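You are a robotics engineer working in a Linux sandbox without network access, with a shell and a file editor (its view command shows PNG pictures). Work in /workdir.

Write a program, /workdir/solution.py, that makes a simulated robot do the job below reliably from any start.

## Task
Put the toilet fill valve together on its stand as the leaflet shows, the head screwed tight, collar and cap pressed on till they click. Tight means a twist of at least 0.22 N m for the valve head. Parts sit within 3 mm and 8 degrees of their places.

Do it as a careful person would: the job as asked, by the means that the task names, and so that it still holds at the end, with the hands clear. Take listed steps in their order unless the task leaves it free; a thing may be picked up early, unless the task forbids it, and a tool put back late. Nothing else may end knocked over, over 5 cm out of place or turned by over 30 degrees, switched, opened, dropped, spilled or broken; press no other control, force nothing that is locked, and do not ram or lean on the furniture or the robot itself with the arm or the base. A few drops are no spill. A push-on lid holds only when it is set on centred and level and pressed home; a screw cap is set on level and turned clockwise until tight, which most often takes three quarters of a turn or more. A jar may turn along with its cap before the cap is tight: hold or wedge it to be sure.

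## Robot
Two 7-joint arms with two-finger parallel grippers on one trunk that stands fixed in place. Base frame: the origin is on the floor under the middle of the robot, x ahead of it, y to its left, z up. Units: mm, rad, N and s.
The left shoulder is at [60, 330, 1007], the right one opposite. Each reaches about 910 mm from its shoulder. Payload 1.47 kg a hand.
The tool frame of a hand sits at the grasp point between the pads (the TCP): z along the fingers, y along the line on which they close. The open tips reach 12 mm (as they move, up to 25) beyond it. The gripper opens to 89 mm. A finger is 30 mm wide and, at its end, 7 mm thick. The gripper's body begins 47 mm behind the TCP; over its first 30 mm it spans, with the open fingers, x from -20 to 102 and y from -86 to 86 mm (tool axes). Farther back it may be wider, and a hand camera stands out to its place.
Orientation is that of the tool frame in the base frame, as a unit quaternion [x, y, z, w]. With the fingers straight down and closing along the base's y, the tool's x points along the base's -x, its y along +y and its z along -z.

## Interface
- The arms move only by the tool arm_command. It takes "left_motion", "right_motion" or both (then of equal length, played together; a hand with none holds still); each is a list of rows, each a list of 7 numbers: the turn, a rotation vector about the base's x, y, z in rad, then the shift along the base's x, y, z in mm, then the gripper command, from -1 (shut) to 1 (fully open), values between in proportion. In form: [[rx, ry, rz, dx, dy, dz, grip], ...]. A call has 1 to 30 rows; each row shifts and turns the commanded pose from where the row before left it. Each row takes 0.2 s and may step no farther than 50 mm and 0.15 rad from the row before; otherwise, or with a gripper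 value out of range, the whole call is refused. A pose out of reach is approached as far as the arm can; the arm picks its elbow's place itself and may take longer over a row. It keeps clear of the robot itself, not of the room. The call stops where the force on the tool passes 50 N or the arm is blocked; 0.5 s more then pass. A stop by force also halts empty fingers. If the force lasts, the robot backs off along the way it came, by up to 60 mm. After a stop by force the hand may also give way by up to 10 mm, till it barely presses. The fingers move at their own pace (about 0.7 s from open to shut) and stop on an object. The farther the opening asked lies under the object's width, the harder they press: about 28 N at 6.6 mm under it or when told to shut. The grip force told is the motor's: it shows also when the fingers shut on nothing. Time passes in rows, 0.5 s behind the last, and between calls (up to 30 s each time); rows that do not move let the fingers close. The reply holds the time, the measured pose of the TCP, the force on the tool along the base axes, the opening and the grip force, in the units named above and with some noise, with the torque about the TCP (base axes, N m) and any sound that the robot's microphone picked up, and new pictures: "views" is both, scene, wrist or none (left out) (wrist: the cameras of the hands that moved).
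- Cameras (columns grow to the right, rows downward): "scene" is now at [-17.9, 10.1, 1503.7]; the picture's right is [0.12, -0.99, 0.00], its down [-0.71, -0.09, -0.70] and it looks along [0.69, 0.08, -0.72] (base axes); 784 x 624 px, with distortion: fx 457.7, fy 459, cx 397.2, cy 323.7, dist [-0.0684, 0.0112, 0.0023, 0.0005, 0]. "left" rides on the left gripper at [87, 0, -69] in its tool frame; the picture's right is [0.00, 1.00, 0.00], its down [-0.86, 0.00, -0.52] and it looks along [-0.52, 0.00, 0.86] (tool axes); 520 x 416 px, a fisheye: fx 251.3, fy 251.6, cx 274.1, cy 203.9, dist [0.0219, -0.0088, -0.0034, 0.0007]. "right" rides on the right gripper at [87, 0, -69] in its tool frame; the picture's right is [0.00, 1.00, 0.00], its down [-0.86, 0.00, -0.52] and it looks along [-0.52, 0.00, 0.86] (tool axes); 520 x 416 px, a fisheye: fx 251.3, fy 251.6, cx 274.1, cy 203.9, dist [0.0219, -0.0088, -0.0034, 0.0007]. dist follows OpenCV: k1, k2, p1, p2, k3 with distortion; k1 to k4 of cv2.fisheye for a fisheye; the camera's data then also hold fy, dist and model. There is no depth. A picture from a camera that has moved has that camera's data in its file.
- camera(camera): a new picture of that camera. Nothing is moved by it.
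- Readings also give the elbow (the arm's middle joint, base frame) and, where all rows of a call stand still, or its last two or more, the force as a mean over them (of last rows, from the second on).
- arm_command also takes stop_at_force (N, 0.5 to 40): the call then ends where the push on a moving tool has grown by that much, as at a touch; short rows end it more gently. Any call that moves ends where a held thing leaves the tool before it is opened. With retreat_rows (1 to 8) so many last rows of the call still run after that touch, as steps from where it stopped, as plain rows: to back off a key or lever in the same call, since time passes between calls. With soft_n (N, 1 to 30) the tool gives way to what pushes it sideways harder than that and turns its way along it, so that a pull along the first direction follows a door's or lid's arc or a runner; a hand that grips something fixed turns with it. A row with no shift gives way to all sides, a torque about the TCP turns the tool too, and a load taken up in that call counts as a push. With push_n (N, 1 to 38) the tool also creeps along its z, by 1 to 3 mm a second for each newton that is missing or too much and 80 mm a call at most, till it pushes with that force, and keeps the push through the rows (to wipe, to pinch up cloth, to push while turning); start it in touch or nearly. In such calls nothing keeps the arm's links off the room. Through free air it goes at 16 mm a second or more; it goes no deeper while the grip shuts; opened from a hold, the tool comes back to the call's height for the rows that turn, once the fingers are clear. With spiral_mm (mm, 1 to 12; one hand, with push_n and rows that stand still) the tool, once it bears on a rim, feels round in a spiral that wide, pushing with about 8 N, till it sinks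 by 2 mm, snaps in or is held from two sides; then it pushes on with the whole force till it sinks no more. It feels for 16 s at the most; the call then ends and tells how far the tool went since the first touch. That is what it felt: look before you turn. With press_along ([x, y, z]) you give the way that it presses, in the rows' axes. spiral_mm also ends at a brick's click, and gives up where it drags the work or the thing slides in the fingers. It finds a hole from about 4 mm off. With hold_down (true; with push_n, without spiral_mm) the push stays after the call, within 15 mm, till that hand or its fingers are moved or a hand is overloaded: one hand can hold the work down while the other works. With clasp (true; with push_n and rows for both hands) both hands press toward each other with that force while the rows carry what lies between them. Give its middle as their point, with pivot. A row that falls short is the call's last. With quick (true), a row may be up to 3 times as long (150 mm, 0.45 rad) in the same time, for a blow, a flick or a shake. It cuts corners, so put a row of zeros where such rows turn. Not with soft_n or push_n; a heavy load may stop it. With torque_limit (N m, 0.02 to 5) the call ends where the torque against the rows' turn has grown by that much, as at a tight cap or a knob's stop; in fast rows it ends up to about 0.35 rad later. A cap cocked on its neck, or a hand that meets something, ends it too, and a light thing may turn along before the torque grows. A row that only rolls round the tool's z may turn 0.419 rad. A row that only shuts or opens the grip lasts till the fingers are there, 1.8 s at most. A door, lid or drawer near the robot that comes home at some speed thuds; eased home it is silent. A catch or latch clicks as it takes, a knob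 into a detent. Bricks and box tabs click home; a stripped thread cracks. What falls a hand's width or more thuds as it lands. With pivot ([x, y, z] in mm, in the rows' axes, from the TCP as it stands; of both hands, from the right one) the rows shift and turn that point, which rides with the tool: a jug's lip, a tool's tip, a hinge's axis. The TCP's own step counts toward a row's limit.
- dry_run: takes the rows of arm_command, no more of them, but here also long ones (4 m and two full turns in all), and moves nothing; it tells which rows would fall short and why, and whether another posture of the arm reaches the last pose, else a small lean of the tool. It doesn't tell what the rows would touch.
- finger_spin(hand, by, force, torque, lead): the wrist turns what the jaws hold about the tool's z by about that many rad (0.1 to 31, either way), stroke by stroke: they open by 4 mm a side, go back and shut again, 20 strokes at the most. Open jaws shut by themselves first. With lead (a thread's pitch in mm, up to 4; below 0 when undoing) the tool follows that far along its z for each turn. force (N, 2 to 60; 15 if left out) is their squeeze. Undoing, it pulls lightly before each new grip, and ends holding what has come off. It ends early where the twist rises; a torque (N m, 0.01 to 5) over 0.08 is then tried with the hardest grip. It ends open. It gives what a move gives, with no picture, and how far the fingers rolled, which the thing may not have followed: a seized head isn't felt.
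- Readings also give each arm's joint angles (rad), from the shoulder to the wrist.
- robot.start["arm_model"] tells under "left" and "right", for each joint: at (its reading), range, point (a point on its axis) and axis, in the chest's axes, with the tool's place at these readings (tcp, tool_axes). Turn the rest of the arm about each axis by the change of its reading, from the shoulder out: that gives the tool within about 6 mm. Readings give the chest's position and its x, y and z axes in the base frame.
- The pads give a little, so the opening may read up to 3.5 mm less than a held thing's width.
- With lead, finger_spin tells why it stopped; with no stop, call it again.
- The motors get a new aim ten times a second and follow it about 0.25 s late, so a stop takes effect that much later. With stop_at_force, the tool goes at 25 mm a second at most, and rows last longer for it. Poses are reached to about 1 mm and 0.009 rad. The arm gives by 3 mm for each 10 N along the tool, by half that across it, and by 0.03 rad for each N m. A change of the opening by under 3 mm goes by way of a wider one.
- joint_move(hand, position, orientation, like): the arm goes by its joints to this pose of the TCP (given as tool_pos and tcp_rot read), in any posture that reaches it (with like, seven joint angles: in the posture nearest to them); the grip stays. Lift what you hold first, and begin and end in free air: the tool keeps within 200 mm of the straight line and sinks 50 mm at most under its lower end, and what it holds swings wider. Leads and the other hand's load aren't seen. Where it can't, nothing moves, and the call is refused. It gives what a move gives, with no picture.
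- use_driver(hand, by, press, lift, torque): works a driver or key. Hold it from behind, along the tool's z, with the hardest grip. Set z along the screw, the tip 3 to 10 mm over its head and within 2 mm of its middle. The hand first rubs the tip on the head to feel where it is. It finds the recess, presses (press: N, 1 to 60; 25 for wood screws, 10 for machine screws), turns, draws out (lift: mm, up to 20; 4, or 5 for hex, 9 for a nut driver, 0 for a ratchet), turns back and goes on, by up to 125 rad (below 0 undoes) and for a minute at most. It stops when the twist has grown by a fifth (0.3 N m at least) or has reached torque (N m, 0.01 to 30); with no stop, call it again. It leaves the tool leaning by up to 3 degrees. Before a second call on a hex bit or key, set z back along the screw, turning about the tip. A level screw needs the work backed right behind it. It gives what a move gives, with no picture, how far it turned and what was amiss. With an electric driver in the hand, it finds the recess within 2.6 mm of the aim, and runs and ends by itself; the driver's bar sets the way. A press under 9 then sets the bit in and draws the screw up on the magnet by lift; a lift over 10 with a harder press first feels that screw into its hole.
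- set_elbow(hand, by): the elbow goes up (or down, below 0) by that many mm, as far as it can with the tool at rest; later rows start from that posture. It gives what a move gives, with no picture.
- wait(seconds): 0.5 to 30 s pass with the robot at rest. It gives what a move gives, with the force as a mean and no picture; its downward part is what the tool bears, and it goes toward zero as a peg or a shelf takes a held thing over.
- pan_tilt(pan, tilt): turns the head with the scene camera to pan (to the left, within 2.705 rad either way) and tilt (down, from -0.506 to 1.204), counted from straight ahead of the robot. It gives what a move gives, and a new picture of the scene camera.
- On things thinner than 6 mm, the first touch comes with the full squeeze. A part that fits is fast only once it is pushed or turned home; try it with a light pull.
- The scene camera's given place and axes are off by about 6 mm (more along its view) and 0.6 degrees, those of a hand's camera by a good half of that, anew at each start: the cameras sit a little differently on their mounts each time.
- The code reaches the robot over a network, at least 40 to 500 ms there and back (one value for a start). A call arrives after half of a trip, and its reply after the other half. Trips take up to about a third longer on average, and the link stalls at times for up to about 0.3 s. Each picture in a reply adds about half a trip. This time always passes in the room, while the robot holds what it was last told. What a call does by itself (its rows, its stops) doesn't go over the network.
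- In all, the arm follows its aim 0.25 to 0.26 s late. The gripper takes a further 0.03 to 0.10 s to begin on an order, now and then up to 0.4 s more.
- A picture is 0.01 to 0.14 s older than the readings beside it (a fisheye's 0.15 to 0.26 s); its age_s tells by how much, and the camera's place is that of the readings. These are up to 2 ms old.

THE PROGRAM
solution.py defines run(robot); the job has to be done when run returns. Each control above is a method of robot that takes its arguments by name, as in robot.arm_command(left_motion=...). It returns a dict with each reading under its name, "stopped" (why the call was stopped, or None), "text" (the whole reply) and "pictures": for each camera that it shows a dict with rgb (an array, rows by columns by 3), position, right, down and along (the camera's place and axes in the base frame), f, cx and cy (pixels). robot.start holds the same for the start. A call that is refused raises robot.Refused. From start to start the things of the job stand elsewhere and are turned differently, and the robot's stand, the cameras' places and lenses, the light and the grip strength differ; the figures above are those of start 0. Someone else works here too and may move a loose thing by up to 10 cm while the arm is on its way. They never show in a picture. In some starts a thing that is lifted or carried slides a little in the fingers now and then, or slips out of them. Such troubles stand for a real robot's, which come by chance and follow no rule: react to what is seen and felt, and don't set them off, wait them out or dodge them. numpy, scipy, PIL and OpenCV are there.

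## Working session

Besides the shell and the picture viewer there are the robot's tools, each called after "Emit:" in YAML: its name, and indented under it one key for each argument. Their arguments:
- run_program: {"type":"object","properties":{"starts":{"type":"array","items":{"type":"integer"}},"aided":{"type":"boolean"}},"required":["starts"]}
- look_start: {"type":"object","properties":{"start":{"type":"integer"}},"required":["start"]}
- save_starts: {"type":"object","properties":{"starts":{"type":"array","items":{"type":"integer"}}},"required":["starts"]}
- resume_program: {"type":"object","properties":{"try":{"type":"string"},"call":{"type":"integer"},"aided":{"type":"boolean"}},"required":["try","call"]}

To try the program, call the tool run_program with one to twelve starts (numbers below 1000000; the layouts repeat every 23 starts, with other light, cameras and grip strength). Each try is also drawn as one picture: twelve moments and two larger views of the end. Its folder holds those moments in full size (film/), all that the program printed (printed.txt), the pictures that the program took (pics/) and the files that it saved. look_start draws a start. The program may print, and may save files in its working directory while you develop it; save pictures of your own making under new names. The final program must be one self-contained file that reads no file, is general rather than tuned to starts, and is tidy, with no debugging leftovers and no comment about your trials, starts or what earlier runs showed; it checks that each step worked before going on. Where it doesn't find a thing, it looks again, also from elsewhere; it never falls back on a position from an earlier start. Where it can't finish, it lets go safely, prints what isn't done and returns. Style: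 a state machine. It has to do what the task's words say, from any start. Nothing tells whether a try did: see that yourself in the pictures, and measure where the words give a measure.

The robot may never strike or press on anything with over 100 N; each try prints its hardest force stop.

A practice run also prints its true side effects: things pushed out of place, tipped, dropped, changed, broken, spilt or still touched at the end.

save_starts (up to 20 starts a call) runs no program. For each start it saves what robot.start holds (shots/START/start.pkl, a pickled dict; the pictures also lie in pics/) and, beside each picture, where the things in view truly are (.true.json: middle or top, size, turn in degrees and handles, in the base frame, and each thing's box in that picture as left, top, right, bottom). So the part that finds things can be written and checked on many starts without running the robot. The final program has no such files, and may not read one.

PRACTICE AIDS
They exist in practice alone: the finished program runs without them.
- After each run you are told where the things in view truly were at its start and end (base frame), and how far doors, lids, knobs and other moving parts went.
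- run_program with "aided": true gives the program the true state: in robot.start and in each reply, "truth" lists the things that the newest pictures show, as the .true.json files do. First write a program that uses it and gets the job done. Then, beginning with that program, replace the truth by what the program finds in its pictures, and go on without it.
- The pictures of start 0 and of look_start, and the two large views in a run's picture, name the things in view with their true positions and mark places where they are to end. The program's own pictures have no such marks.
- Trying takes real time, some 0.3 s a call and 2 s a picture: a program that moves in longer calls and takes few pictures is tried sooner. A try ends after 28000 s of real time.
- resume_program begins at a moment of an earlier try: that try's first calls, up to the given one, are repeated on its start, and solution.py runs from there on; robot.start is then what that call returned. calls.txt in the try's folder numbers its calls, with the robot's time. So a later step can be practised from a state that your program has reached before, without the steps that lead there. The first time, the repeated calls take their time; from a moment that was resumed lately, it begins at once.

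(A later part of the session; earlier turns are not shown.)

```bash
cd /workdir; cat src/e_world.py
```

```text
# ---------------------------------------------------------------- where things are

@dataclass(eq=False)
class Guess:
    """A place where a thing may be, and how it rests there."""
    foot: np.ndarray
    evidence: float
    votes: np.ndarray = field(default_factory=lambda: 0.02 * AXES @ UP)     # for each way that its top may point
    lean: float = 0.0
    yaw: float = 0.0

    def confirm(self, score):
        """Adds a sighting; weak ones, however many, never make a thing certain."""
        self.evidence = max(self.evidence, min(self.evidence + score, max(score, 6 * score ** 2), 2.0))

    def weigh(self, stances, eye):
        """Adds a picture's scores for the ways it may rest; a near picture counts for more."""
        weight = min((200 / np.linalg.norm(eye - self.foot)) ** 2, 2)
        self.votes = self.votes * (1 - weight / 4) + weight * np.array([stance[0] for stance in stances])
        _, self.foot, self.lean, self.yaw = stances[self.votes.argmax()]


class World:
    """What is known of the table, the loose things on it and the stack on the stand."""

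    def __init__(self, pan):
        self.table = 740.0      # a usual table, until the hand cameras have measured it
        self.ahead = pan
        self.guesses = {kind: [] for kind in THINGS}
        self.vacated = []       # where parts stood before they were taken
        self.stack = {}         # the parts on the stand, with the heights of their feet
        self.upset = set()      # the parts that may have fallen over

    def best(self, kind):
        return max(self.guesses[kind], key=lambda guess: guess.evidence, default=None)

    def where(self, kind, evidence=0.4):
        best = self.best(kind)
        return at_height(best.foot, self.table) if best and best.evidence > evidence else None

    def body(self, kind):
        return kind.resting(self.where(kind), self.best(kind).lean, self.best(kind).yaw)

    def loose(self):
        places = {kind: self.where(kind, 0.25) for kind in THINGS if kind not in self.stack}
        return {kind: foot for kind, foot in places.items() if foot is not None}

    def spread(self):
        """Places on the table where things stand or stood."""
        return np.array([self.middle(), *self.loose().values(), *self.vacated])

    def note(self, kind, foot):
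        self.guesses[kind] = [] if foot is None else [Guess(foot, 1.5)]

    def expect(self, kind, body):
        """Notes a part that is let go over the table, where it may fall either way."""
        self.upset.add(kind)
        self.guesses[kind] = [Guess(body.world(UP * kind.waist), 1.5, 0.25 * AXES @ body.rot[:, 2])]

    def doubt(self, kind):
        """Drops the best guess at where a thing is."""
        self.guesses[kind] = [guess for guess in self.guesses[kind] if guess is not self.best(kind)]

    def middle(self):
        stand = self.where(STAND, 0.25)
        return heading(self.ahead) * 700 + UP * self.table if stand is None else stand

    def stack_bodies(self, foot):
        return [Body(STAND.shape, foot)] + [Body(kind.shape, foot + UP * height) for kind, height in self.stack.items()]

    def stack_height(self):
        return max([STAND.shape.height] + [height + kind.shape.height for kind, height in self.stack.items()])

    def colours(self, view):
        around = bearing((0, 0), self.middle()) + np.linspace(-0.45, 0.45, 30)
        return Colours(view, np.array([heading(a) * d + UP * self.table for a in around for d in range(580, 800, 18)]))

    def observe(self, view, kinds, held=(), rough=False):
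        """Weighs a picture's evidence on where these things are, and tells which of them it shows.

        A rough picture only adds hints.
        """
        colours, shown = self.colours(view), []
        for kind in kinds:
            guesses, sightings = self.guesses[kind], self.sightings(colours, kind, held)
            seen_again = []
            for score, foot, stances in sightings:
                near = [guess for guess in guesses if apart(guess.foot, foot) < (40 if rough else 25 if stances else 14)]
                if not near:
                    near = [Guess(foot, 0.0)]
                    guesses += near
                if not rough and score > min(0.35, near[0].evidence / 2) and near[0] not in seen_again:
                    near[0].foot = foot
                    if stances:
                        near[0].weigh(stances, view.place)
                near[0].confirm(score * (0.6 if rough else 1))
                seen_again.append(near[0])
            if rough:
                continue
            best = max([sighting[0] for sighting in sightings], default=0)
            for guess in guesses:
                if guess not in seen_again:
                    table, free = colours.shares(kind, at_height(guess.foot, self.table))
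                    if table > 0.8:
                        guess.evidence = 0
                    elif free > 0.8 and best > 0.4:
                        guess.evidence = min(guess.evidence, best / 2)
            guesses[:] = [guess for guess in guesses if guess.evidence > 0]
            if self.best(kind) in seen_again:
                shown.append(kind)
        return shown

    def sightings(self, colours, kind, held):
        """Places with a thing's colour, scored by how well its outline fits there; for an upset part also its stances."""
        found, spots = [], colours.spots(kind, self.middle(), 560, kind not in self.upset)
        expected = self.where(kind)
        if kind in self.upset and expected is not None and all(apart(foot, expected) > 15 for _, foot in spots):
            spots.append((0.5, expected))
        for score, foot in spots:
            stances = None
            if kind in self.upset:
                stances = score_stances(colours, kind, foot, held)
                fit, foot, _, _ = max(stances, key=lambda stance: stance[0])
                score *= np.clip((fit - 0.6) / 0.8, 0, 1)
            elif kind is STAND:
                foot, support = locate(colours.view, self.stack_bodies(foot), held, 12)
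                score *= np.sqrt(support)
            elif kind is HOLDER:
                score *= all(apart(foot, place) > other.shape.radius + 20 for other, place in self.loose().items() if other is not kind)
            else:
                foot, support = locate(colours.view, [Body(kind.shape, foot)], held, 5)
                score *= support
            if score > 0.12:
                found.append((score, foot, stances))
        return sorted(found, key=lambda sighting: -sighting[0])

    def height_on_stand(self, view, kind, low, high):
        """How high, between two heights, a part sits on the stand if it shows there; refines the stand's place too."""
        colours, foot = self.colours(view), self.where(STAND)

        def bodies(shift, height):
            stack = {**self.stack, kind: height}
            return [Body(each.shape, foot + shift + UP * z) for each, z in {STAND: 0, **stack}.items()]

        shift = best_shift(view, bodies(0, low)[:-1], bodies(0, low)[-1:], 6)
        scores = {}
        for height in np.arange(low, high + 0.1, 1.5):
            *below, part = bodies(shift, height)
            scores[height] = colours.shown(kind, part, below) * edge_score(view, part, below)
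        height = max(scores, key=scores.get)
        if scores[height] < 0.12:
            return None
        values, _ = fit_outlines(lambda v: [(view, bodies(shift + [*v[:2], 0], height + v[2]))], [3, 3, 1.5])
        self.note(STAND, foot + shift + [*values[:2], 0])
        return float(np.clip(height + values[2], low, high))


def locate(view, bodies, others, reach):
    """Slides upright bodies together over the table till their outlines fit; gives the first one's foot."""
    def moved(shift):
        return [Body(body.shape, body.foot + shift, body.rot) for body in bodies]

    rough = best_shift(view, bodies, others, reach)
    fine, support = fit_outlines(lambda v: [(view, moved(rough + [*v, 0]))], [4, 4], others)
    return bodies[0].foot + rough + [*fine, 0], support


def score_stances(colours, kind, near, others):
    """For each way that a part's top may point, its best fit near a place: (score, place, lean, yaw)."""
    view = colours.view

    def scored(place, lean, yaw):
        body = kind.resting(place, lean, yaw)
        teeth = 0.6 * ripple(view, body, kind.teeth) if kind.teeth else 0
        return edge_length(view, body, others) + colours.overlap(kind, body) + teeth, place, lean, yaw

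    def refined(_, place, lean, yaw):
        v, _ = fit_outlines(lambda v: [(view, [kind.resting(place + [*v[:2], 0], lean, yaw + v[2])])], [4, 4, 0.25], others)
        return scored(place + [*v[:2], 0], lean, yaw + v[2])

    poses = [(0.0, 0.0), (np.pi, 0.0)] + [(kind.lying, yaw) for yaw in YAWS]
    stances = [scored(near + best_shift(view, [kind.resting(near, *pose)], others, 12), *pose) for pose in poses]
    likely = [0, 1, *2 + np.argsort([-stance[0] for stance in stances[2:]])[:4]]
    if max(stance[0] for stance in stances) < 0.4:
        return stances
    return [refined(*stance) if index in likely else stance for index, stance in enumerate(stances)]


def fit_held(view, body, hinge):
    """Where a held part is in the picture: it may have shifted, and pivoted about the line between the pads."""
    def posed(v):
        rot = turn(hinge * v[3])
        middle = body.world(UP * body.shape.height / 2)
        return Body(body.shape, middle + v[:3] + rot @ (body.foot - middle), rot @ body.rot)

    rough = np.r_[best_shift(view, [body], (), 3), 0]
    fine, support = fit_outlines(lambda v: [(view, [posed(rough + v)])], [1.5, 1.5, 0.5, 0.004])
    return posed(rough + fine), support


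def trace(view, foot, bodies_at, reach):
    """Points on the stack's rims, from its foot, and the pixels where a picture shows them."""
    near, _ = locate(view, bodies_at(foot), (), reach)

    def posed(v):
        rot = turn([v[3], v[4], 0])
        return [Body(body.shape, near + v[:3] + rot @ (body.foot - near), rot) for body in bodies_at(near)]

    bodies = posed(fit_outlines(lambda v: [(view, posed(v))], [6, 6, 8, 0.02, 0.02])[0])
    outlines = [body.outline(view, [b for b in bodies if b is not body])[0] for body in bodies]
    points = np.concatenate([plain.world(points) for plain, points in zip(bodies_at(np.zeros(3)), outlines)])
    return points, view.project(np.concatenate([body.world(points) for body, points in zip(bodies, outlines)]))


def calibrate(views, foot, bodies_at, table_slack):
    """A hand camera's true mount and the stand's foot, from pictures of the stand; also the misfit in pixels."""
    def misses(v):
        for view in views:
            view.remount(v[:6])
        return [(view.project(points + foot + v[6:]) - pixels).ravel() / np.sqrt(len(points))
                for view, (points, pixels) in zip(views, traces)]

    def weighed(v):
        return np.concatenate([2.5 * miss / (1 + miss @ miss) ** 0.25 for miss in misses(v)] + [v / slack])

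    slack, values = np.array([0.007] * 3 + [3.5, 3.5, 6, 30, 30, table_slack]), np.zeros(9)
    for reach in (14, 6, 3):
        traces = [trace(view, foot + values[6:], bodies_at, reach) for view in views]
        values = least_squares(weighed, values, x_scale=slack).x
        misfit = np.linalg.norm(np.concatenate(misses(values))) / np.sqrt(len(views))
    return values[:6], foot + values[6:], misfit
```

```bash
cd /workdir; cat src/f_plan.py
```

```text
# ---------------------------------------------------------------- planning

RING_TILT = 1.1     # flat enough for the hand camera to pass the tube on the way down
TILTS = {1.1: 0.0, 0.85: 0.15, 0.6: 0.5, 0.45: 0.65, 0.3: 0.75, 0.0: 1.0}      # with their costs
TAKING_TILTS = {**TILTS, -0.3: 1.2, -0.6: 2.5}                                  # for a part that has fallen over
LEAVING_TILTS = {**TAKING_TILTS, 1.35: 0.8, -0.6: 1.3, -0.85: 1.5}
ALL_ROUND = np.arange(-12, 12) * np.pi / 12
PLAY = 14           # the fingers open by this much more than a part is wide
LIFT = 45           # of the hand between two strokes on the valve head
DETOUR = 2.0        # the cost of putting a part down on its way
HIGH = 270          # above the table, a height from which the hand can go anywhere


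def filled(corners, count=5):
    """Points spread over a solid with these corners."""
    return np.unique(np.linspace(corners[:, None], corners[None], count).reshape(-1, 3).round(), axis=0)


def hand_points(width):
    """Points of the hand, in the tool's frame, at an opening."""
    half, tip = width / 2, finger_tip(width)
    knuckle = (54 + 0.37 * width, -46 - 0.28 * width)
    finger = np.r_[filled(box((-15, 15), (half, half + 7), (tip, tip - 12)), 3),
                   filled(box((-15, 15), (half, half + 13), (tip - 12, tip - 42)), 3),
                   filled(np.r_[box((-15, 15), (half + 13,), (tip - 42,)), box((-9, 9), knuckle[:1], knuckle[1:])])]
    shell = np.r_[box((-24, 24), (-48, 48), (-47,)), box((-36, 36), (-42, 42), (-150,))]
    return np.r_[finger, finger * [1, -1, 1], filled(shell, 9), filled(box((-55,), (-17, 17), (-84, -120))),
                 filled(box((72, 102), (-17, 17), (-62, -100)), 3)]


def link_balls(arm, q):
    """Middles and radii of balls that cover the arm from the elbow to the flange."""
    tcp, tool, points, axes = arm.chain.forward(q)
    along, wrist, elbow, across = tool[:, :, 2], points[:, 5], points[:, 3], axes[:, 5]
    middles = [tcp - 170 * along, tcp - 225 * along, wrist - 15 * along, wrist + 65 * across, wrist - 65 * across]
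    middles += [wrist + share * (elbow - wrist) for share in (0.3, 0.55, 0.8, 1.0)]
    return np.stack(middles, 1), np.array([42, 48, 52, 45, 45, 70, 90, 100, 100])


def grasp_offset(width, low, tilt):
    """How far a part's waist is ahead of the TCP, and its underside below it."""
    tip, sine, cosine = finger_tip(width), abs(np.sin(tilt)), np.cos(tilt)
    return np.sign(tilt) * max(0.0, tip * sine - 15 * cosine - 3), low + tip * cosine + 15 * sine


def reach_below(width, rot):
    """How far the hand reaches below its TCP."""
    return -(hand_points(width) @ rot[2]).min()


def leaning(body):
    return float(np.arccos(np.clip(body.rot[2, 2], -1, 1)))


def fallen_to(kind, body):
    """The lean at which a part comes to rest when it is let go on the table in a pose."""
    lean = leaning(body)
    if lean < kind.steady:
        return 0.0
    return kind.lying if lean < kind.lying + 0.25 and kind is not WASHER else np.pi


@dataclass
class Hold:
    """One way to come at a part or at the stand."""
    arm: Arm
    tilt: float
    azimuth: float
    width: float
    offset: tuple       # of the held part from the TCP: ahead and below
    top: float = 0      # above the table, the height that the hand comes down from
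    cost: float = 0

    @classmethod
    def upright(cls, kind, arm, tilt, azimuth, top=0):
        return cls(arm, tilt, azimuth, kind.width, grasp_offset(kind.width, kind.low, tilt), top, TILTS.get(tilt, 0))

    @property
    def rot(self):
        return attitude(self.azimuth, self.tilt)

    def tcp(self, foot):
        return foot - heading(self.azimuth) * self.offset[0] + UP * self.offset[1]


class Planner:
    """Finds ways for the hands that keep clear of the things, the other arm and the room."""

    def __init__(self, world, arms):
        self.world, self.arms = world, arms

    def other(self, arm):
        return next(each for each in self.arms if each is not arm)

    def obstacles(self, without=(), berth=0):
        """Upright cylinders as x, y, radius, top."""
        rows = [(0, 0, 0, -1e3)]
        for kind, foot in self.world.loose().items():
            if kind is STAND and kind not in without:
                rows += [(*foot[:2], 58, foot[2] + 20), (*foot[:2], 28 + berth, foot[2] + self.world.stack_height())]
            elif kind not in without:
                height = max(kind.shape.height, 2 * kind.shape.radius * (kind in self.world.upset))
                rows.append((*foot[:2], kind.shape.radius, foot[2] + height))
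        return np.array(rows)

    def beyond(self, points, corners=()):
        """How far points lie outside the ground plan that the things and some more corners span."""
        edges = ConvexHull([*self.world.spread()[:, :2], *corners], qhull_options="QJ").equations
        return (points[..., :2] @ edges[:, :2].T + edges[:, 2]).max(-1)

    def beyond_room(self, points):
        """How far points lie outside the ground plan that the robot and the things span: it holds no wall."""
        return self.beyond(points, [arm.shoulder[:2] - [behind, 0] for arm in self.arms for behind in (0, 200)])

    def inside_room(self, arm, q):
        """How well elbow and wrist keep to the known room in each posture."""
        return 25 - self.beyond_room(arm.chain.forward(q)[2][:, [3, 5]]).max(1)

    def gaps(self, arm, q, width, obstacles, load=None):
        """The least gap between the arm and the things, the table or the other arm, in each posture."""
        tcp, tool, _, _ = arm.chain.forward(q)
        hand = hand_points(width)
        if load is not None:
            hand = np.r_[hand, load.world(box(*[np.array([-0.8, 0.8]) * load.shape.radius] * 2, (0, load.shape.height)))]
        balls, radii = link_balls(arm, q)
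        points = np.concatenate([hand @ tool.transpose(0, 2, 1) + tcp[:, None], balls], 1)
        sizes = np.r_[np.zeros(len(hand)), radii]
        beside = apart(points[:, :, None], obstacles) - obstacles[:, 2]
        above = points[:, :, 2:] - obstacles[:, 3]
        gaps = np.hypot(np.maximum(beside, 0), np.maximum(above, 0)) + np.minimum(np.maximum(beside, above), 0)
        other = self.other(arm)
        idle, idle_radii = link_balls(other, other.idle[None])
        idle, idle_radii = np.r_[idle[0], [3 * idle[0, 0] - 2 * idle[0, 1]]], np.r_[idle_radii, 105]
        to_other = np.linalg.norm(points[:, :, None] - idle, axis=3) - idle_radii
        to_table = (balls[..., 2] - radii).min(1) - self.world.table + 5
        return np.minimum((np.minimum(gaps.min(2), to_other.min(2)) - sizes).min(1), to_table)

    def clearance(self, arm, q, width, obstacles):
        """The gaps of these postures, but less where the arm reaches out into the unknown room."""
        to_room = self.inside_room(arm, q)
        return np.minimum(self.gaps(arm, q, width, obstacles), np.where(to_room > 0, np.inf, 18 + to_room))

    def rate(self, ways, foot, without):
        """Those of one arm's holds that can be had at a place, with their costs; the cheapest first."""
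        arm, width = ways[0].arm, ways[0].width + PLAY
        rots, lows = np.array([way.rot for way in ways]), np.array([way.tcp(foot) for way in ways])
        highs = np.array([at_height(place, self.world.table + way.top) for way, place in zip(ways, lows)])
        q, easy = arm.chain.inverse(np.r_[lows, highs], np.r_[rots, rots])
        low, high = np.split(q, 2)
        swerves = np.abs([(way.azimuth - bearing(arm.shoulder, foot) + np.pi) % (2 * np.pi) - np.pi for way in ways])
        bent = (low[:, 5] * high[:, 5] > 0) & (np.minimum(abs(low[:, 5]), abs(high[:, 5])) > 0.25)
        gaps = np.minimum(*np.split(self.clearance(arm, q, width, self.obstacles(without)), 2))
        strain = np.maximum(abs(low[:, 3] - 2), abs(high[:, 3] - 2)) - 0.8
        outreach = self.beyond_room(lows + rots @ [100, 0, -80]) - 50
        already = (apart(lows, arm.aim) < 30) & (np.linalg.norm(rotvec(rots @ arm.aim_rot.T), axis=1) < 0.14)
        costs = (np.maximum([16 - gaps, 5 - gaps, strain, outreach], 0).T @ [0.25, 2, 3, 0.04] - 0.8 * already
                 + 3 * np.minimum(swerves, 0.6 + swerves / 4) * [0.3 + max(way.tilt, 0) for way in ways])
        good = np.all(np.split(easy, 2), 0) & (bent | (swerves < 0.01)) & (gaps > 1)
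        rated = [replace(way, cost=way.cost + cost) for way, cost, usable in zip(ways, costs, good) if usable]
        return sorted(rated, key=lambda way: way.cost)

    def holds(self, kind, foot, arm, tilts, without, top):
        """For each tilt, the best way for an arm to hold an upright part with its foot at a place."""
        ways = [Hold.upright(kind, arm, tilt, bearing(arm.shoulder, foot) + swerve, top)
                for tilt in tilts for swerve in np.arange(-6, 7) * (0.15 if tilt > 0.4 else 0.25)]
        return {way.tilt: way for way in self.rate(ways, foot, without)[::-1]}

    def picks(self, kind, foot):
        for top in (200, 120):
            ways = {(arm, tilt): way for arm in self.arms for tilt, way in self.holds(kind, foot, arm, TILTS, [kind], top).items()}
            if ways:
                break
        return ways

    def fittings(self, kind):
        seat = self.world.where(STAND) + UP * kind.rest
        tilts = (RING_TILT,) if kind.ring else tuple(TILTS)
        return {(arm, tilt): way for arm in self.arms if arm.calibrated
                for tilt, way in self.holds(kind, seat, arm, tilts, [kind, STAND], HIGH - 15).items()}

    def fitting(self, kind):
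        """The best hold on a part that is on the stand."""
        ways = self.fittings(kind).values()
        if not ways:
            raise Trouble("the stand is out of reach")
        return min(ways, key=lambda way: way.cost + 0.5 * way.arm.parked)

    @staticmethod
    def pair(takes, gives):
        """The cheapest two holds with the same arm and tilt: (cost, take, give)."""
        pairs = [(takes[key].cost + gives[key].cost + 0.5 * key[0].parked, takes[key], gives[key]) for key in takes if key in gives]
        return min(pairs, key=lambda pair: pair[0], default=(np.inf, None, None))

    def room_at(self, kind, spots):
        """The gap between a part, if it stood there, and the other things."""
        others = self.obstacles([kind])
        return (apart(spots[..., None, :], others) - others[:, 2]).min(-1) - kind.shape.radius

    def free_spots(self, kind, near):
        """Empty places among the things, where the table must be; roomy ones near a place first."""
        feet = self.world.spread()[:, :2]
        spots = box(*[np.arange(low, high, 20) for low, high in zip(feet.min(0), feet.max(0))], [self.world.table])
        gaps, depths = self.room_at(kind, spots), -self.beyond(spots)
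        good = (depths > 0) & (gaps > 25)
        order = np.argsort((apart(spots, near) - 3 * np.minimum(gaps, 70) - 2 * np.minimum(depths, 50))[good])
        return spots[good][order]

    def delivery(self, kind):
        """Holds that take an upright part to the stand, or to a spot from where that is easier; or None."""
        takes, gives = self.picks(kind, self.world.where(kind)), self.fittings(kind)
        least, *way = *self.pair(takes, gives), None
        for spot in self.free_spots(kind, self.world.where(kind))[:120:2] if takes and gives else ():
            if least < DETOUR + 2 + sum(min(hold.cost for hold in holds.values()) for holds in (takes, gives)):
                break
            there = self.picks(kind, spot)
            cost, take, give = self.pair(takes, there)
            cost += DETOUR + self.pair(there, gives)[0]
            if cost < least:
                least, way = cost, (take, give, spot)
        return way if least < np.inf else None

    def leavings(self, kind, arm, width, load, tilt, origin):
        """Holds at a tilt and free spots, handy and near its origin, for putting down what an arm holds."""
        body = load.within(0, attitude(0, tilt).T)
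        offset = body.world(UP * kind.waist)[0], max(-body.lowest(), reach_below(width, attitude(0, tilt)) + 2)
        near = origin - heading(bearing(arm.shoulder, origin)) * max(apart(arm.shoulder, origin) - 580, 0)
        for spot in self.free_spots(kind, near)[:120:12]:
            ways = [Hold(arm, tilt, bearing(arm.shoulder, spot) + swerve, width, offset, 130) for swerve in ALL_ROUND]
            yield from ((way, spot) for way in self.rate(ways, spot, [kind])[::3] if way.cost < 6)

    def fallen_picks(self, kind, body, askew):
        """The holds on a part that has fallen over: one for each arm, tilt and way that it then sits in the hand."""
        waist, axis, best = body.world(UP * kind.waist), body.rot[:, 2], {}
        width = 2 * kind.shape.radius - 1
        if askew:
            width = 2 * np.hypot(kind.shape.radius, max(kind.waist, kind.shape.height - kind.waist))
        for arm, (top, extra) in product(self.arms, ((200, 0), (120, 1))):
            along = bearing((0, 0), axis) + box((0, np.pi), (0, 0.12, -0.12), [0]).sum(1)
            ways = [Hold(arm, tilt, azimuth, width, grasp_offset(width, max(2, waist[2] - body.lowest() - 10), tilt), top,
                         cost + extra + 0.5 * arm.parked + 12 * abs(attitude(azimuth, 0)[:, 1] @ axis))
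                    for tilt, cost in TAKING_TILTS.items()
                    for azimuth in (bearing(arm.shoulder, waist) + ALL_ROUND if askew or axis[2] < -0.9 else along)]
            for way in self.rate(ways, at_height(waist, body.lowest()), [kind]):
                key = arm, way.tilt, heading(way.azimuth) @ axis > 0.5
                best[key] = min(best.get(key, way), way, key=lambda each: each.cost)
        return list(best.values())

    def tumbles(self, kind, body, final):
        """Ways to take a fallen part up and put it down turned: (take, give, spot, how it comes to rest); the best first."""
        if final and leaning(body) - kind.steady > max(TAKING_TILTS) - min(LEAVING_TILTS):
            return
        place, options = at_height(body.world(UP * kind.waist), body.lowest()), []
        takes = self.fallen_picks(kind, body, False) or ([] if final else self.fallen_picks(kind, body, True))
        for take, (tilt, cost) in product(takes, LEAVING_TILTS.items()):
            load = body.within(take.tcp(place), take.rot)
            left = load.within(0, attitude(0, tilt).T)
            fall, lean = max(left.lowest() + reach_below(take.width, attitude(0, tilt)), 0), fallen_to(kind, left)
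            cost += take.cost + fall / 10 + (8 + lean + 3 * abs(leaning(left) - lean) if lean else 2 * leaning(left) / kind.steady)
            if not (final and lean):
                options.append((cost, take, load, tilt, lean))
        for _, take, load, tilt, lean in sorted(options, key=lambda option: option[0])[:12]:
            for give, spot in islice(self.leavings(kind, take.arm, take.width, load, tilt, place), 8):
                yield take, give, spot, kind.resting(spot, lean, bearing((0, 0), give.rot @ load.rot[:, 2]))

    def righting(self, kind):
        """Holds and a spot that stand a fallen part up, or leave it so that the next move can; or None."""
        fallback = None
        for *way, after in islice(self.tumbles(kind, self.world.body(kind), False), 40):
            if leaning(after) == 0 or next(self.tumbles(kind, after, True), None):
                return way
            fallback = fallback or way
        return fallback

    def outermost(self, arm):
        """The place among the things that lies farthest out on this arm's side."""
        return max(self.world.spread(), key=lambda foot: bearing(arm.shoulder, foot) * arm.shoulder[1])

    def parking(self, arm):
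        """A pose out of the other arm's way, as high and as far back as the elbow has room for."""
        azimuth = bearing(arm.shoulder, self.outermost(arm))
        poses = [(arm.shoulder + heading(azimuth) * 420 + UP * up, attitude(azimuth, tilt))
                 for up, tilt in ((250, 0.6), (195, 0.35), (145, 0))]
        roomy = self.inside_room(arm, arm.chain.inverse(*zip(*poses))[0]) > 0
        return poses[np.argmax(roomy) if roomy.any() else -1]

    def lookout(self, arm, share, tilt):
        """A pose from which the hand camera sees the table, some share of the way from the middle to the arm's side."""
        target = self.world.middle() + share * (self.outermost(arm) - self.world.middle())
        azimuth, reach = bearing(arm.shoulder, target), np.clip(apart(arm.shoulder, target) - 120, 480, 620)
        return at_height(arm.shoulder + heading(azimuth) * reach, self.world.table + HIGH), attitude(azimuth, tilt)

    def stand_views(self, arm):
        """Poses within reach from which the hand camera sees the stand from different sides."""
        top = self.world.where(STAND) + UP * self.world.stack_height()
        radial = bearing(arm.shoulder, top)
        poses = [(top - heading(radial + swerve) * back + UP * up, attitude(radial + swerve, tilt))
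                 for swerve, tilt, back, up in ((0, 0.4, 120, 70), (0.8, 0.4, 100, 70), (-0.8, 0.4, 100, 70),
                                                (-0.45, 1.0, 60, 55), (0.45, 1.0, 60, 55), (0, 1.1, 40, 45))]
        q, easy = arm.chain.inverse(*zip(*poses))
        good = easy & (self.clearance(arm, q, arm.width, self.obstacles()) > 18)
        return [pose for pose, usable in zip(poses, good) if usable]

    def viewpoint(self, hold, kind, sides=(0,)):
        """A pose short of the stand, or to its side if that is better over the table, to see it past a held part."""
        arm, over = hold.arm, hold.tcp(self.world.where(STAND) + UP * (kind.entry + 20))
        places, rots, costs = [], [], []
        for distance, side in product((100, 85, 70, 55, 40), sides):
            spin = turn(UP * distance * np.sin(side) / apart(arm.shoulder, over))
            places.append(arm.shoulder + spin @ (over - heading(hold.azimuth) * distance * np.cos(side) - arm.shoulder))
            rots.append(spin @ hold.rot)
            costs.append(self.beyond(places[-1]) + 0.4 * apart(places[-1], arm.aim) - 10 * distance)
        q, easy = arm.chain.inverse(places, rots)
        best = np.argmin(costs + 1e4 * ~(easy & (self.clearance(arm, q, 89, self.obstacles()) > 18)))
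        return places[best], rots[best]

    def stroke(self):
        """The hold on the valve head that leaves the widest turn to both sides, and that turn."""
        foot = self.world.where(STAND) + UP * HEAD.rest
        obstacles, swerves, options = self.obstacles([STAND]), np.arange(-15, 16) * 0.1, []
        for arm, tilt in product(self.arms, (0.0, 0.15, 0.3, 0.45, 0.6, 0.75)):
            hold = Hold.upright(HEAD, arm, tilt, bearing(arm.shoulder, foot))
            rots, good = [turn(UP * swerve) @ hold.rot for swerve in swerves], True
            for lift in (0, LIFT):
                q, easy = arm.chain.inverse([hold.tcp(foot) + UP * lift] * len(rots), rots)
                good &= easy & (q[:, 3] > 0.7) & (q[:, 5] > 0.3) & (self.clearance(arm, q, HEAD.width + PLAY, obstacles) > 10)
            reach = np.abs(swerves[~good]).min(initial=1.6) - 0.1
            if arm.calibrated and reach > 0.15:
                options.append((reach - tilt - 0.1 * arm.parked, hold, reach))
        if not options:
            raise Trouble("the valve head is out of reach for turning")
        return max(options, key=lambda option: option[0])[1:]

    def ladder(self, arm, place, rot, floor):
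        """For each of a row of levels from a floor up, the nearest place within reach in line with a place, and the posture there."""
        levels = np.maximum(self.world.table + np.arange(60, HIGH + 100, 30), floor)
        places = np.array([at_height(place, level) for level in (*levels, place[2])])
        q, easy = arm.chain.inverse(places, [rot] * len(places))
        easy[-1] = True
        rungs = (abs(places[:, 2] - levels[:, None]) + 1e4 * ~easy).argmin(1)
        return zip(places[rungs], q[rungs])

    def way(self, arm, place, rot):
        """A start and an end, in line with the tool and with a place, between which the arm can swing: low, but clear.

        An empty hand gives the stand a wide berth, in case it has been moved. A part is carried close over the table.
        """
        berth, floor = (90, place[2]) if arm.load is None else (10, min(place[2], arm.aim[2]))
        obstacles, goal = np.r_[self.obstacles(berth=berth), [(0, 0, 1e4, self.world.table)]], arm.chain.inverse(place, rot)[0]
        options = []
        for (start, first), (end, last) in zip(self.ladder(arm, arm.aim, arm.aim_rot, arm.aim[2]), self.ladder(arm, place, rot, floor)):
            path = np.linspace(first if start[2] > arm.aim[2] else arm.joints, last, 16)[1:]
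            if end[2] < place[2] - 1:
                if np.abs(last - goal)[0, [4, 6]].max() > 0.5:
                    continue
                path = np.r_[path, np.linspace(last, goal[0], 5)]
            gap = self.gaps(arm, path, arm.width, obstacles, arm.load).min()
            if gap > 18:
                return start, end
            options.append((gap, start, end, path))
        _, start, end, path = max(options, key=lambda option: option[0])
        if self.gaps(arm, path, arm.width, self.obstacles(), arm.load).min() < 2:
            raise Trouble(f"no free way for the {arm.side} arm")
        return start, end
```

```bash
cd /workdir; cat src/g_job.py
```

```text
# ---------------------------------------------------------------- the job

PATIENCE = 70       # steps that one part may take
SEARCHES = (((1, 0), 0.8), ((0.5, -0.25), 0.55), ((0.8, 0.25), 1.0), ((1, 0), 0.6), ((0.6, 0.1), 0.9))     # lookouts of each search
TWIST = 0.3         # N m that the valve head has to withstand: a margin over what counts as tight


def require(condition, trouble):
    if not condition:
        raise Trouble(trouble)


class Job:
    """The state machine: each state does one step, checks it, and returns the state that follows."""

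    def __init__(self, robot):
        self.robot = robot
        self.arms = [Arm(robot, side) for side in ("left", "right")]
        self.world = World(robot.start["head pan, tilt"][0])
        self.planner = Planner(self.world, self.arms)
        self.arm = self.arms[0]         # the arm at work
        self.todo = list(PARTS)
        self.take = self.give = None    # the holds that take the part up and put it down
        self.spot = None                # where it is put down on its way, if it can't go straight to the stand
        self.sweep = 0.0                # half of a stroke that turns the head
        self.felt = None                # the height at which the part was let go on the stand
        self.steps = self.searches = 0  # since the last part was done

    @property
    def part(self):
        return self.todo[0]

    def step(self, state):
        self.steps += 1
        if self.steps > PATIENCE or state == self.finish:
            return self.finish()
        try:
            return state()
        except (Trouble, self.robot.Refused) as trouble:
            print(f"Setback: {trouble}.")
            return self.recover

    # ------------------------------------------------------------ moves

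    def free_move(self, stopped):
        require(not stopped, f"the {self.arm.side} arm was stopped: {stopped}")

    def travel(self, arm, place, rot):
        """Up, across by the joints, and up or carefully down to a pose."""
        start, end = self.planner.way(arm, place, rot)
        self.arm, arm.parked = arm, False
        if start[2] > arm.aim[2] + 1:
            self.free_move(arm.slide(start, step=15))
        try:
            self.free_move(arm.swing(end, rot))
        except self.robot.Refused:
            end = at_height(end, max(end[2], arm.aim[2], self.world.table + HIGH))
            self.free_move(arm.slide(at_height(arm.aim, end[2]), step=15))
            self.free_move(arm.slide(end, rot, step=20))
        if end[2] > place[2] + 1:
            self.free_move(arm.feel(place, 5, 6))
        elif end[2] < place[2] - 1:
            self.free_move(arm.slide(place, step=20))

    def park(self, arm):
        if not arm.parked:
            self.travel(arm, *self.planner.parking(arm))
            arm.idle, arm.parked = arm.joints, True

    def go(self, arm, place, rot):
        self.park(self.planner.other(arm))
        self.travel(arm, place, rot)

    def unplaced(self):
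        return [kind for kind in THINGS if kind not in self.world.stack]

    # ------------------------------------------------------------ finding things

    def begin(self):
        self.world.observe(View(self.robot.start["pictures"]["scene"]), THINGS, rough=True)
        for arm in self.arms:
            self.free_move(arm.swing(*self.planner.parking(arm)))
            arm.idle, arm.parked = arm.joints, True
        return self.search

    def search(self):
        """Looks over the table with the head's camera, then with each hand's from two places."""
        if self.searches == len(SEARCHES):
            return self.finish
        shares, tilt = SEARCHES[self.searches]
        if self.searches:
            self.world.upset.add(self.part)
        self.searches += 1
        for arm in self.arms:
            self.park(arm)
        self.world.observe(View(self.robot.camera(camera="scene")["pictures"]["scene"]), self.unplaced(), rough=True)
        for arm in self.arms:
            arm.open_to(89)
            for share in shares:
                self.go(arm, *self.planner.lookout(arm, share, tilt))
                self.world.observe(arm.look(), self.unplaced())
            if self.needs_calibration(arm):
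                self.calibrate_hand(arm)
        require(self.world.where(STAND) is not None, "the stand is not to be seen")
        return self.review if self.world.where(self.part) is None else self.choose

    def needs_calibration(self, arm):
        wanted = not arm.calibrated and arm.calibrations < 4 and self.world.where(STAND) is not None
        return wanted and len(self.planner.stand_views(arm)) >= 3

    def calibrate_hand(self, arm):
        """Finds how a hand's camera sits on its mount, and the table's height, from views of the stand."""
        views, foot = [], self.world.where(STAND)
        arm.calibrations += 1
        for pose in self.planner.stand_views(arm):
            self.go(arm, *pose)
            views.append(arm.look())
            self.world.observe(views[-1], [STAND])
            if self.world.where(STAND) is None or apart(self.world.where(STAND), foot) > 25:
                return
        table_known = any(each.calibrated for each in self.arms)
        mount, foot, misfit = calibrate(views, foot, self.world.stack_bodies, 1 if table_known else 20)
        if misfit < 0.7:
            arm.mount, arm.calibrated, self.world.table = mount, True, foot[2]
            self.world.note(STAND, foot)

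    # ------------------------------------------------------------ taking a part up

    def plan(self):
        upright = leaning(self.world.body(self.part)) < 0.5
        way = self.planner.delivery(self.part) if upright else self.planner.righting(self.part)
        if way is None:
            self.world.doubt(self.part)
            raise Trouble(f"the {self.part.name} is out of reach")
        self.take, self.give, self.spot = way

    def choose(self):
        if self.world.where(self.part) is None or self.world.where(STAND) is None:
            return self.search
        for arm in self.arms:
            if self.needs_calibration(arm):
                self.calibrate_hand(arm)
                return self.choose
        self.plan()
        return self.approach

    def approach(self):
        """Goes over the part and looks whether it and its neighbours are still where they were."""
        before, arm = self.take, self.take.arm
        over = at_height(before.tcp(self.world.where(self.part)), self.world.table + before.top)
        self.go(arm, over, before.rot)
        arm.open_to(89)
        if self.part not in self.world.observe(arm.look(), self.unplaced()):
            self.world.doubt(self.part)
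            return self.choose
        if self.world.where(self.part) is None or self.world.where(STAND) is None:
            return self.search
        self.plan()
        same = self.take.arm is arm and np.linalg.norm(rotvec(self.take.rot @ before.rot.T)) < 0.14
        if same and apart(over, self.take.tcp(self.world.where(self.part))) < 25:
            return self.grasp
        return self.approach

    def grasp(self):
        """Looks at the part once more from close by, takes hold of it and lifts it."""
        part, arm, world = self.part, self.arm, self.world
        place, axis = world.where(part), world.body(part).rot[:, 2]
        self.free_move(arm.slide(at_height(self.take.tcp(place), arm.aim[2]), self.take.rot))
        arm.open_to(self.take.width + PLAY)
        self.free_move(arm.feel(self.take.tcp(place) + UP * 38, 5, 5))
        if part not in world.observe(arm.look(), [part]):
            world.doubt(part)
            return self.choose
        body = world.body(part)
        if apart(place, world.where(part)) > 8 or axis @ body.rot[:, 2] < 0.95:
            return self.choose
        self.take.azimuth += np.cross(axis, body.rot[:, 2])[2]
        self.close_on(self.take, body)
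        world.vacated.append(world.where(part))
        world.note(part, None)
        self.free_move(arm.slide(arm.aim + UP * 50, step=10))
        self.check_grip()
        return self.offer if self.spot is None else self.set_down

    def close_on(self, hold, body):
        """Lowers the open fingers round the part and shuts them."""
        arm, waist = self.arm, body.world(UP * self.part.waist)
        place = hold.tcp(at_height(waist, body.lowest()))
        self.world.upset.add(self.part)
        self.free_move(arm.slide(at_height(place, arm.aim[2]), hold.rot))
        if arm.feel(place + UP, 4, 4):
            require(arm.place[2] < place[2] + 3, f"a finger met something beside the {self.part.name}")
            place = at_height(place, arm.place[2] + 1)
        arm.trim(place, (1.5, 1.5, 0.9))
        arm.open_to(0)
        arm.span = arm.width
        require(arm.width > 4 and (leaning(body) > 0.5 or abs(arm.width - hold.width) < 4),
                f"the fingers have not shut on the {self.part.name} as they should")
        across = arm.rot[:, 1]
        arm.carry(replace(body, foot=body.foot - across * ((waist - arm.place) @ across)))

    def check_grip(self):
        require(abs(self.arm.width - self.arm.span) < 4, f"the {self.part.name} is not in the fingers as it should be")

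    def let_go(self):
        """Takes the load off the hand and opens the fingers."""
        arm = self.arm
        arm.relax()
        arm.open_to(max(arm.span, arm.width) + PLAY)
        arm.load = None

    def put_aside(self):
        """Chooses a free spot for a part that is held badly."""
        arm = self.arm
        tilts = sorted(LEAVING_TILTS, key=lambda tilt: leaning(arm.load.within(0, attitude(0, tilt).T)))
        way = next((way for tilt in tilts
                    for way in self.planner.leavings(self.part, arm, arm.width, arm.load, tilt, self.world.vacated[-1])), None)
        require(way, f"no free spot for the {self.part.name}")
        (self.give, self.spot), arm.span = way, arm.width
        return self.set_down

    def set_down(self):
        """Puts the part on a free spot of the table, to be taken up anew."""
        arm, part, world = self.arm, self.part, self.world
        self.go(arm, self.give.tcp(self.spot) + UP * 60, self.give.rot)
        self.check_grip()
        world.observe(arm.look(), [kind for kind in self.unplaced() if kind is not part], [arm.carried()])
        if self.planner.room_at(part, self.spot) < 12:
            return self.put_aside
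        ground = max(arm.place[2] - arm.carried().lowest() - 6, reach_below(arm.width, arm.rot) + 1.5)
        place = arm.aim + UP * (world.table + ground - arm.place[2])
        if not arm.feel(place + UP * 18, 5, 4):
            arm.slide(place, step=2, stop_at_force=4)
        self.check_grip()
        world.expect(part, arm.carried())
        self.let_go()
        self.free_move(arm.slide(arm.aim + UP * 70, step=10))
        world.observe(arm.look(), [part])
        return self.choose

    # ------------------------------------------------------------ putting it on the stand

    def offer(self):
        """Brings the part before the stand and measures both in one picture, till two pictures agree."""
        arm, world = self.arm, self.world
        self.go(arm, *self.planner.viewpoint(self.give, self.part, (0, 0.5, -0.5, 1, -1)))
        for _ in range(3):
            view, stand = arm.look(), world.where(STAND)
            self.check_grip()
            body, support = fit_held(view, arm.carried(), arm.rot[:, 1])
            require(support > 0.3, f"the {self.part.name} has moved in the fingers")
            foot, support = locate(view, world.stack_bodies(stand), [body], 8)
            if support < 0.45:
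                return self.follow_stand(view, body)
            world.note(STAND, foot)
            if apart(foot, stand) < 1.2:
                break
        arm.carry(body)
        return self.insert

    def follow_stand(self, view, held):
        require(STAND in self.world.observe(view, [STAND], [held]), "the stand is not where it was")
        give = self.planner.fittings(self.part).get((self.arm, self.give.tilt))
        require(give, "the stand has been moved out of reach")
        self.give = give
        return self.offer

    def tcp_for(self, height, rot):
        """The place of the tool that has the held part on the stand's axis, its foot at a height."""
        return self.world.where(STAND) + UP * height - rot @ self.arm.load.foot

    def foot_height(self):
        return self.arm.carried().foot[2] - self.world.table

    def insert(self):
        """Feels the part onto the stack."""
        arm, part = self.arm, self.part
        self.free_move(arm.slide(at_height(self.tcp_for(0, self.give.rot), arm.aim[2]), self.give.rot, step=15))
        over = self.tcp_for(part.entry + 3.5, arm.rot)
        self.free_move(arm.slide(arm.aim + over - arm.place, step=5, stop_at_force=5))
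        arm.trim(over, (0.6, 0.6, 1.5))
        arm.slide(arm.aim - UP * 9, step=1.5, stop_at_force=4)
        self.check_grip()
        if self.foot_height() > part.entry - 3:
            self.feel_round()
        return self.lower

    def feel_round(self):
        """Slides the part lightly over the rim in a spiral till it sinks in."""
        arm = self.arm
        middle, rim = arm.aim - UP * 4, max(self.part.entry, self.foot_height() - 0.5)
        spiral = [middle + heading(angle) * 0.19 * angle for angle in np.sqrt(np.arange(1, 61) * 9.5)]
        for first in range(0, len(spiral), 4):
            arm.play([np.r_[0, 0, 0, shift] for shift in np.diff([arm.aim, *spiral[first:first + 4]], axis=0)])
            self.check_grip()
            if self.foot_height() < rim - 3:
                arm.slide(at_height(arm.place, arm.aim[2]))
                return
        raise Trouble(f"the {self.part.name} does not go on")

    def lower(self):
        """Lowers the part till it rests."""
        arm, part = self.arm, self.part
        if self.foot_height() > part.rest + 15:
            arm.slide(arm.aim - UP * (self.foot_height() - part.rest - 6), step=5, stop_at_force=8)
        arm.slide(arm.aim - UP * (self.foot_height() - part.rest + 7), step=1.5, stop_at_force=4)
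        self.check_grip()
        return self.press if part.fixing == "click" else self.release

    def press(self):
        """Presses the held part home till it clicks."""
        arm = self.arm
        for force in (8, 15, 21, 28):
            if not self.clicked():
                arm.bear_down(force)
        return self.release

    def clicked(self):
        return any(sound in arm.heard for arm in self.arms for sound in ("snap", "click"))

    def release(self):
        arm = self.arm
        self.felt = self.foot_height()
        self.let_go()
        viewpoint, _ = self.planner.viewpoint(self.give, self.part)
        self.free_move(arm.slide(at_height(arm.aim, viewpoint[2] + 10), step=10))
        self.free_move(arm.slide(viewpoint))
        return self.inspect

    def inspect(self):
        """Looks whether the part sits where it belongs."""
        part, world = self.part, self.world
        world.stack.pop(part, None)
        view, height = self.arm.look(), None
        if self.felt is not None and abs(self.felt - part.rest) < 2.5:
            height = world.height_on_stand(view, part, part.rest - 1, part.rest + 1)
        if height is None:
            height = world.height_on_stand(view, part, part.seat, part.entry + 3)
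        if height is None:
            world.observe(view, self.unplaced())
            return self.choose
        world.stack[part] = height
        world.note(part, None)
        if height > part.rest + 2.5 or (part.fixing == "click" and not self.clicked()):
            return self.regrip
        return self.grip_head if part.fixing == "screw" else self.next_part

    def next_part(self):
        part = self.todo.pop(0)
        self.world.stack[part], self.steps, self.searches = part.seat, 0, 0
        for arm in self.arms:
            arm.heard = ""
        return self.choose if self.todo else self.finish

    # ------------------------------------------------------------ screwing the head on

    def grip_head(self):
        """Brings the open fingers over the head, turned as far back as they go."""
        hold, self.sweep = self.planner.stroke()
        self.give = replace(hold, azimuth=hold.azimuth + self.sweep)
        foot = self.world.where(STAND) + UP * self.world.stack[HEAD]
        self.go(hold.arm, hold.tcp(foot) + UP * LIFT, hold.rot)
        self.arm.open_to(HEAD.width + PLAY)
        self.free_move(self.arm.slide(self.arm.aim, self.give.rot))
        return self.screw

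    def screw(self):
        """One clockwise stroke, bearing down so that the stand does not turn along."""
        arm, world = self.arm, self.world
        height = world.height_on_stand(arm.look(), HEAD, max(HEAD.seat, world.stack[HEAD] - 3), world.stack[HEAD] + 1.5)
        require(height is not None, "the valve head is not where it was")
        world.stack[HEAD] = height
        self.close_on(self.give, Body(HEAD.shape, world.where(STAND) + UP * height))
        arm.slide(arm.aim - UP * 7, step=4)
        stiff = arm.twist(2 * self.sweep, 0.101, torque_limit=0.18)
        if stiff and height > HEAD.seat + 3:
            arm.slide(arm.aim, self.give.rot)
            raise Trouble("the valve head jams")
        tight = stiff and self.tighten()
        self.let_go()
        self.free_move(arm.slide(arm.aim + UP * LIFT, step=15))
        if tight:
            return self.next_part
        self.free_move(arm.slide(arm.aim, self.give.rot))
        return self.screw

    def tighten(self):
        """Twists on slowly, with a push that neither the stand nor the fingers slip at; tells whether it held."""
        arm = self.arm
        for push in (9, 12, 6):
            arm.bear_down(push)
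            arm.rest()
            if arm.twist(0.1, 0.01, torque_limit=TWIST - min(arm.torque[2], 0)):
                arm.bear_down(push)
                arm.twist(0.08, 0.005, torque_limit=1.4 * TWIST)
                return True
        return False

    # ------------------------------------------------------------ setbacks

    def threaded(self):
        """Whether the held part is on the stand rather than above or beside it."""
        stand = self.world.where(STAND)
        return stand is not None and apart(self.arm.carried().foot, stand) < 12 and self.foot_height() < self.part.entry - 3

    def recover(self):
        """Frees the hand, keeping hold of a part that would fall."""
        arm = self.arm
        arm.rest()
        arm.settle()
        if arm.load is not None and arm.width > 4 and not self.threaded():
            arm.slide(arm.aim + UP * 20, step=10)
            return self.put_aside
        if arm.grip == -1:
            self.let_go()
        if arm.aim[2] < self.world.table + HIGH - 40:
            arm.slide(at_height(arm.aim, self.world.table + HIGH - 30), step=10)
        return self.review if self.world.where(self.part) is None else self.choose

    def review(self):
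        """Goes to look at the stand."""
        if self.world.where(STAND) is None:
            return self.search
        self.give, self.felt = self.planner.fitting(self.part), None
        self.go(self.give.arm, *self.planner.viewpoint(self.give, self.part))
        self.arm.open_to(89)
        self.world.observe(self.arm.look(), [STAND])
        return self.search if self.world.where(STAND) is None else self.inspect

    def regrip(self):
        """Takes hold again of a part that is on the stand but not home."""
        part, world = self.part, self.world
        height = part.rest if world.stack[part] < part.rest + 4 else world.stack[part]
        foot, self.give = world.where(STAND) + UP * height, self.planner.fitting(part)
        self.go(self.give.arm, at_height(self.give.tcp(foot), world.table + self.give.top), self.give.rot)
        self.arm.open_to(part.width + PLAY)
        self.close_on(self.give, Body(part.shape, foot))
        del world.stack[part]
        if self.threaded():
            return self.lower
        self.free_move(self.arm.slide(self.arm.aim + UP * 20, step=5))
        return self.offer

    # ------------------------------------------------------------ the end

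    def finish(self):
        """Puts down what is still held, takes the hands away and tells how far the job got."""
        if self.arm.load is not None:
            self.attempt(self.let_go if self.threaded() else lambda: self.put_aside()())
        for arm in self.arms:
            self.attempt(self.park, arm)
        if self.todo:
            print("Not done: " + ", ".join(part.name for part in self.todo) + ".")
        else:
            print("The fill valve is put together.")

    def attempt(self, action, *arguments):
        try:
            action(*arguments)
        except (Trouble, self.robot.Refused) as trouble:
            print(f"Setback: {trouble}.")


def run(robot):
    job = Job(robot)
    state = job.begin
    while state:
        state = job.step(state)
```

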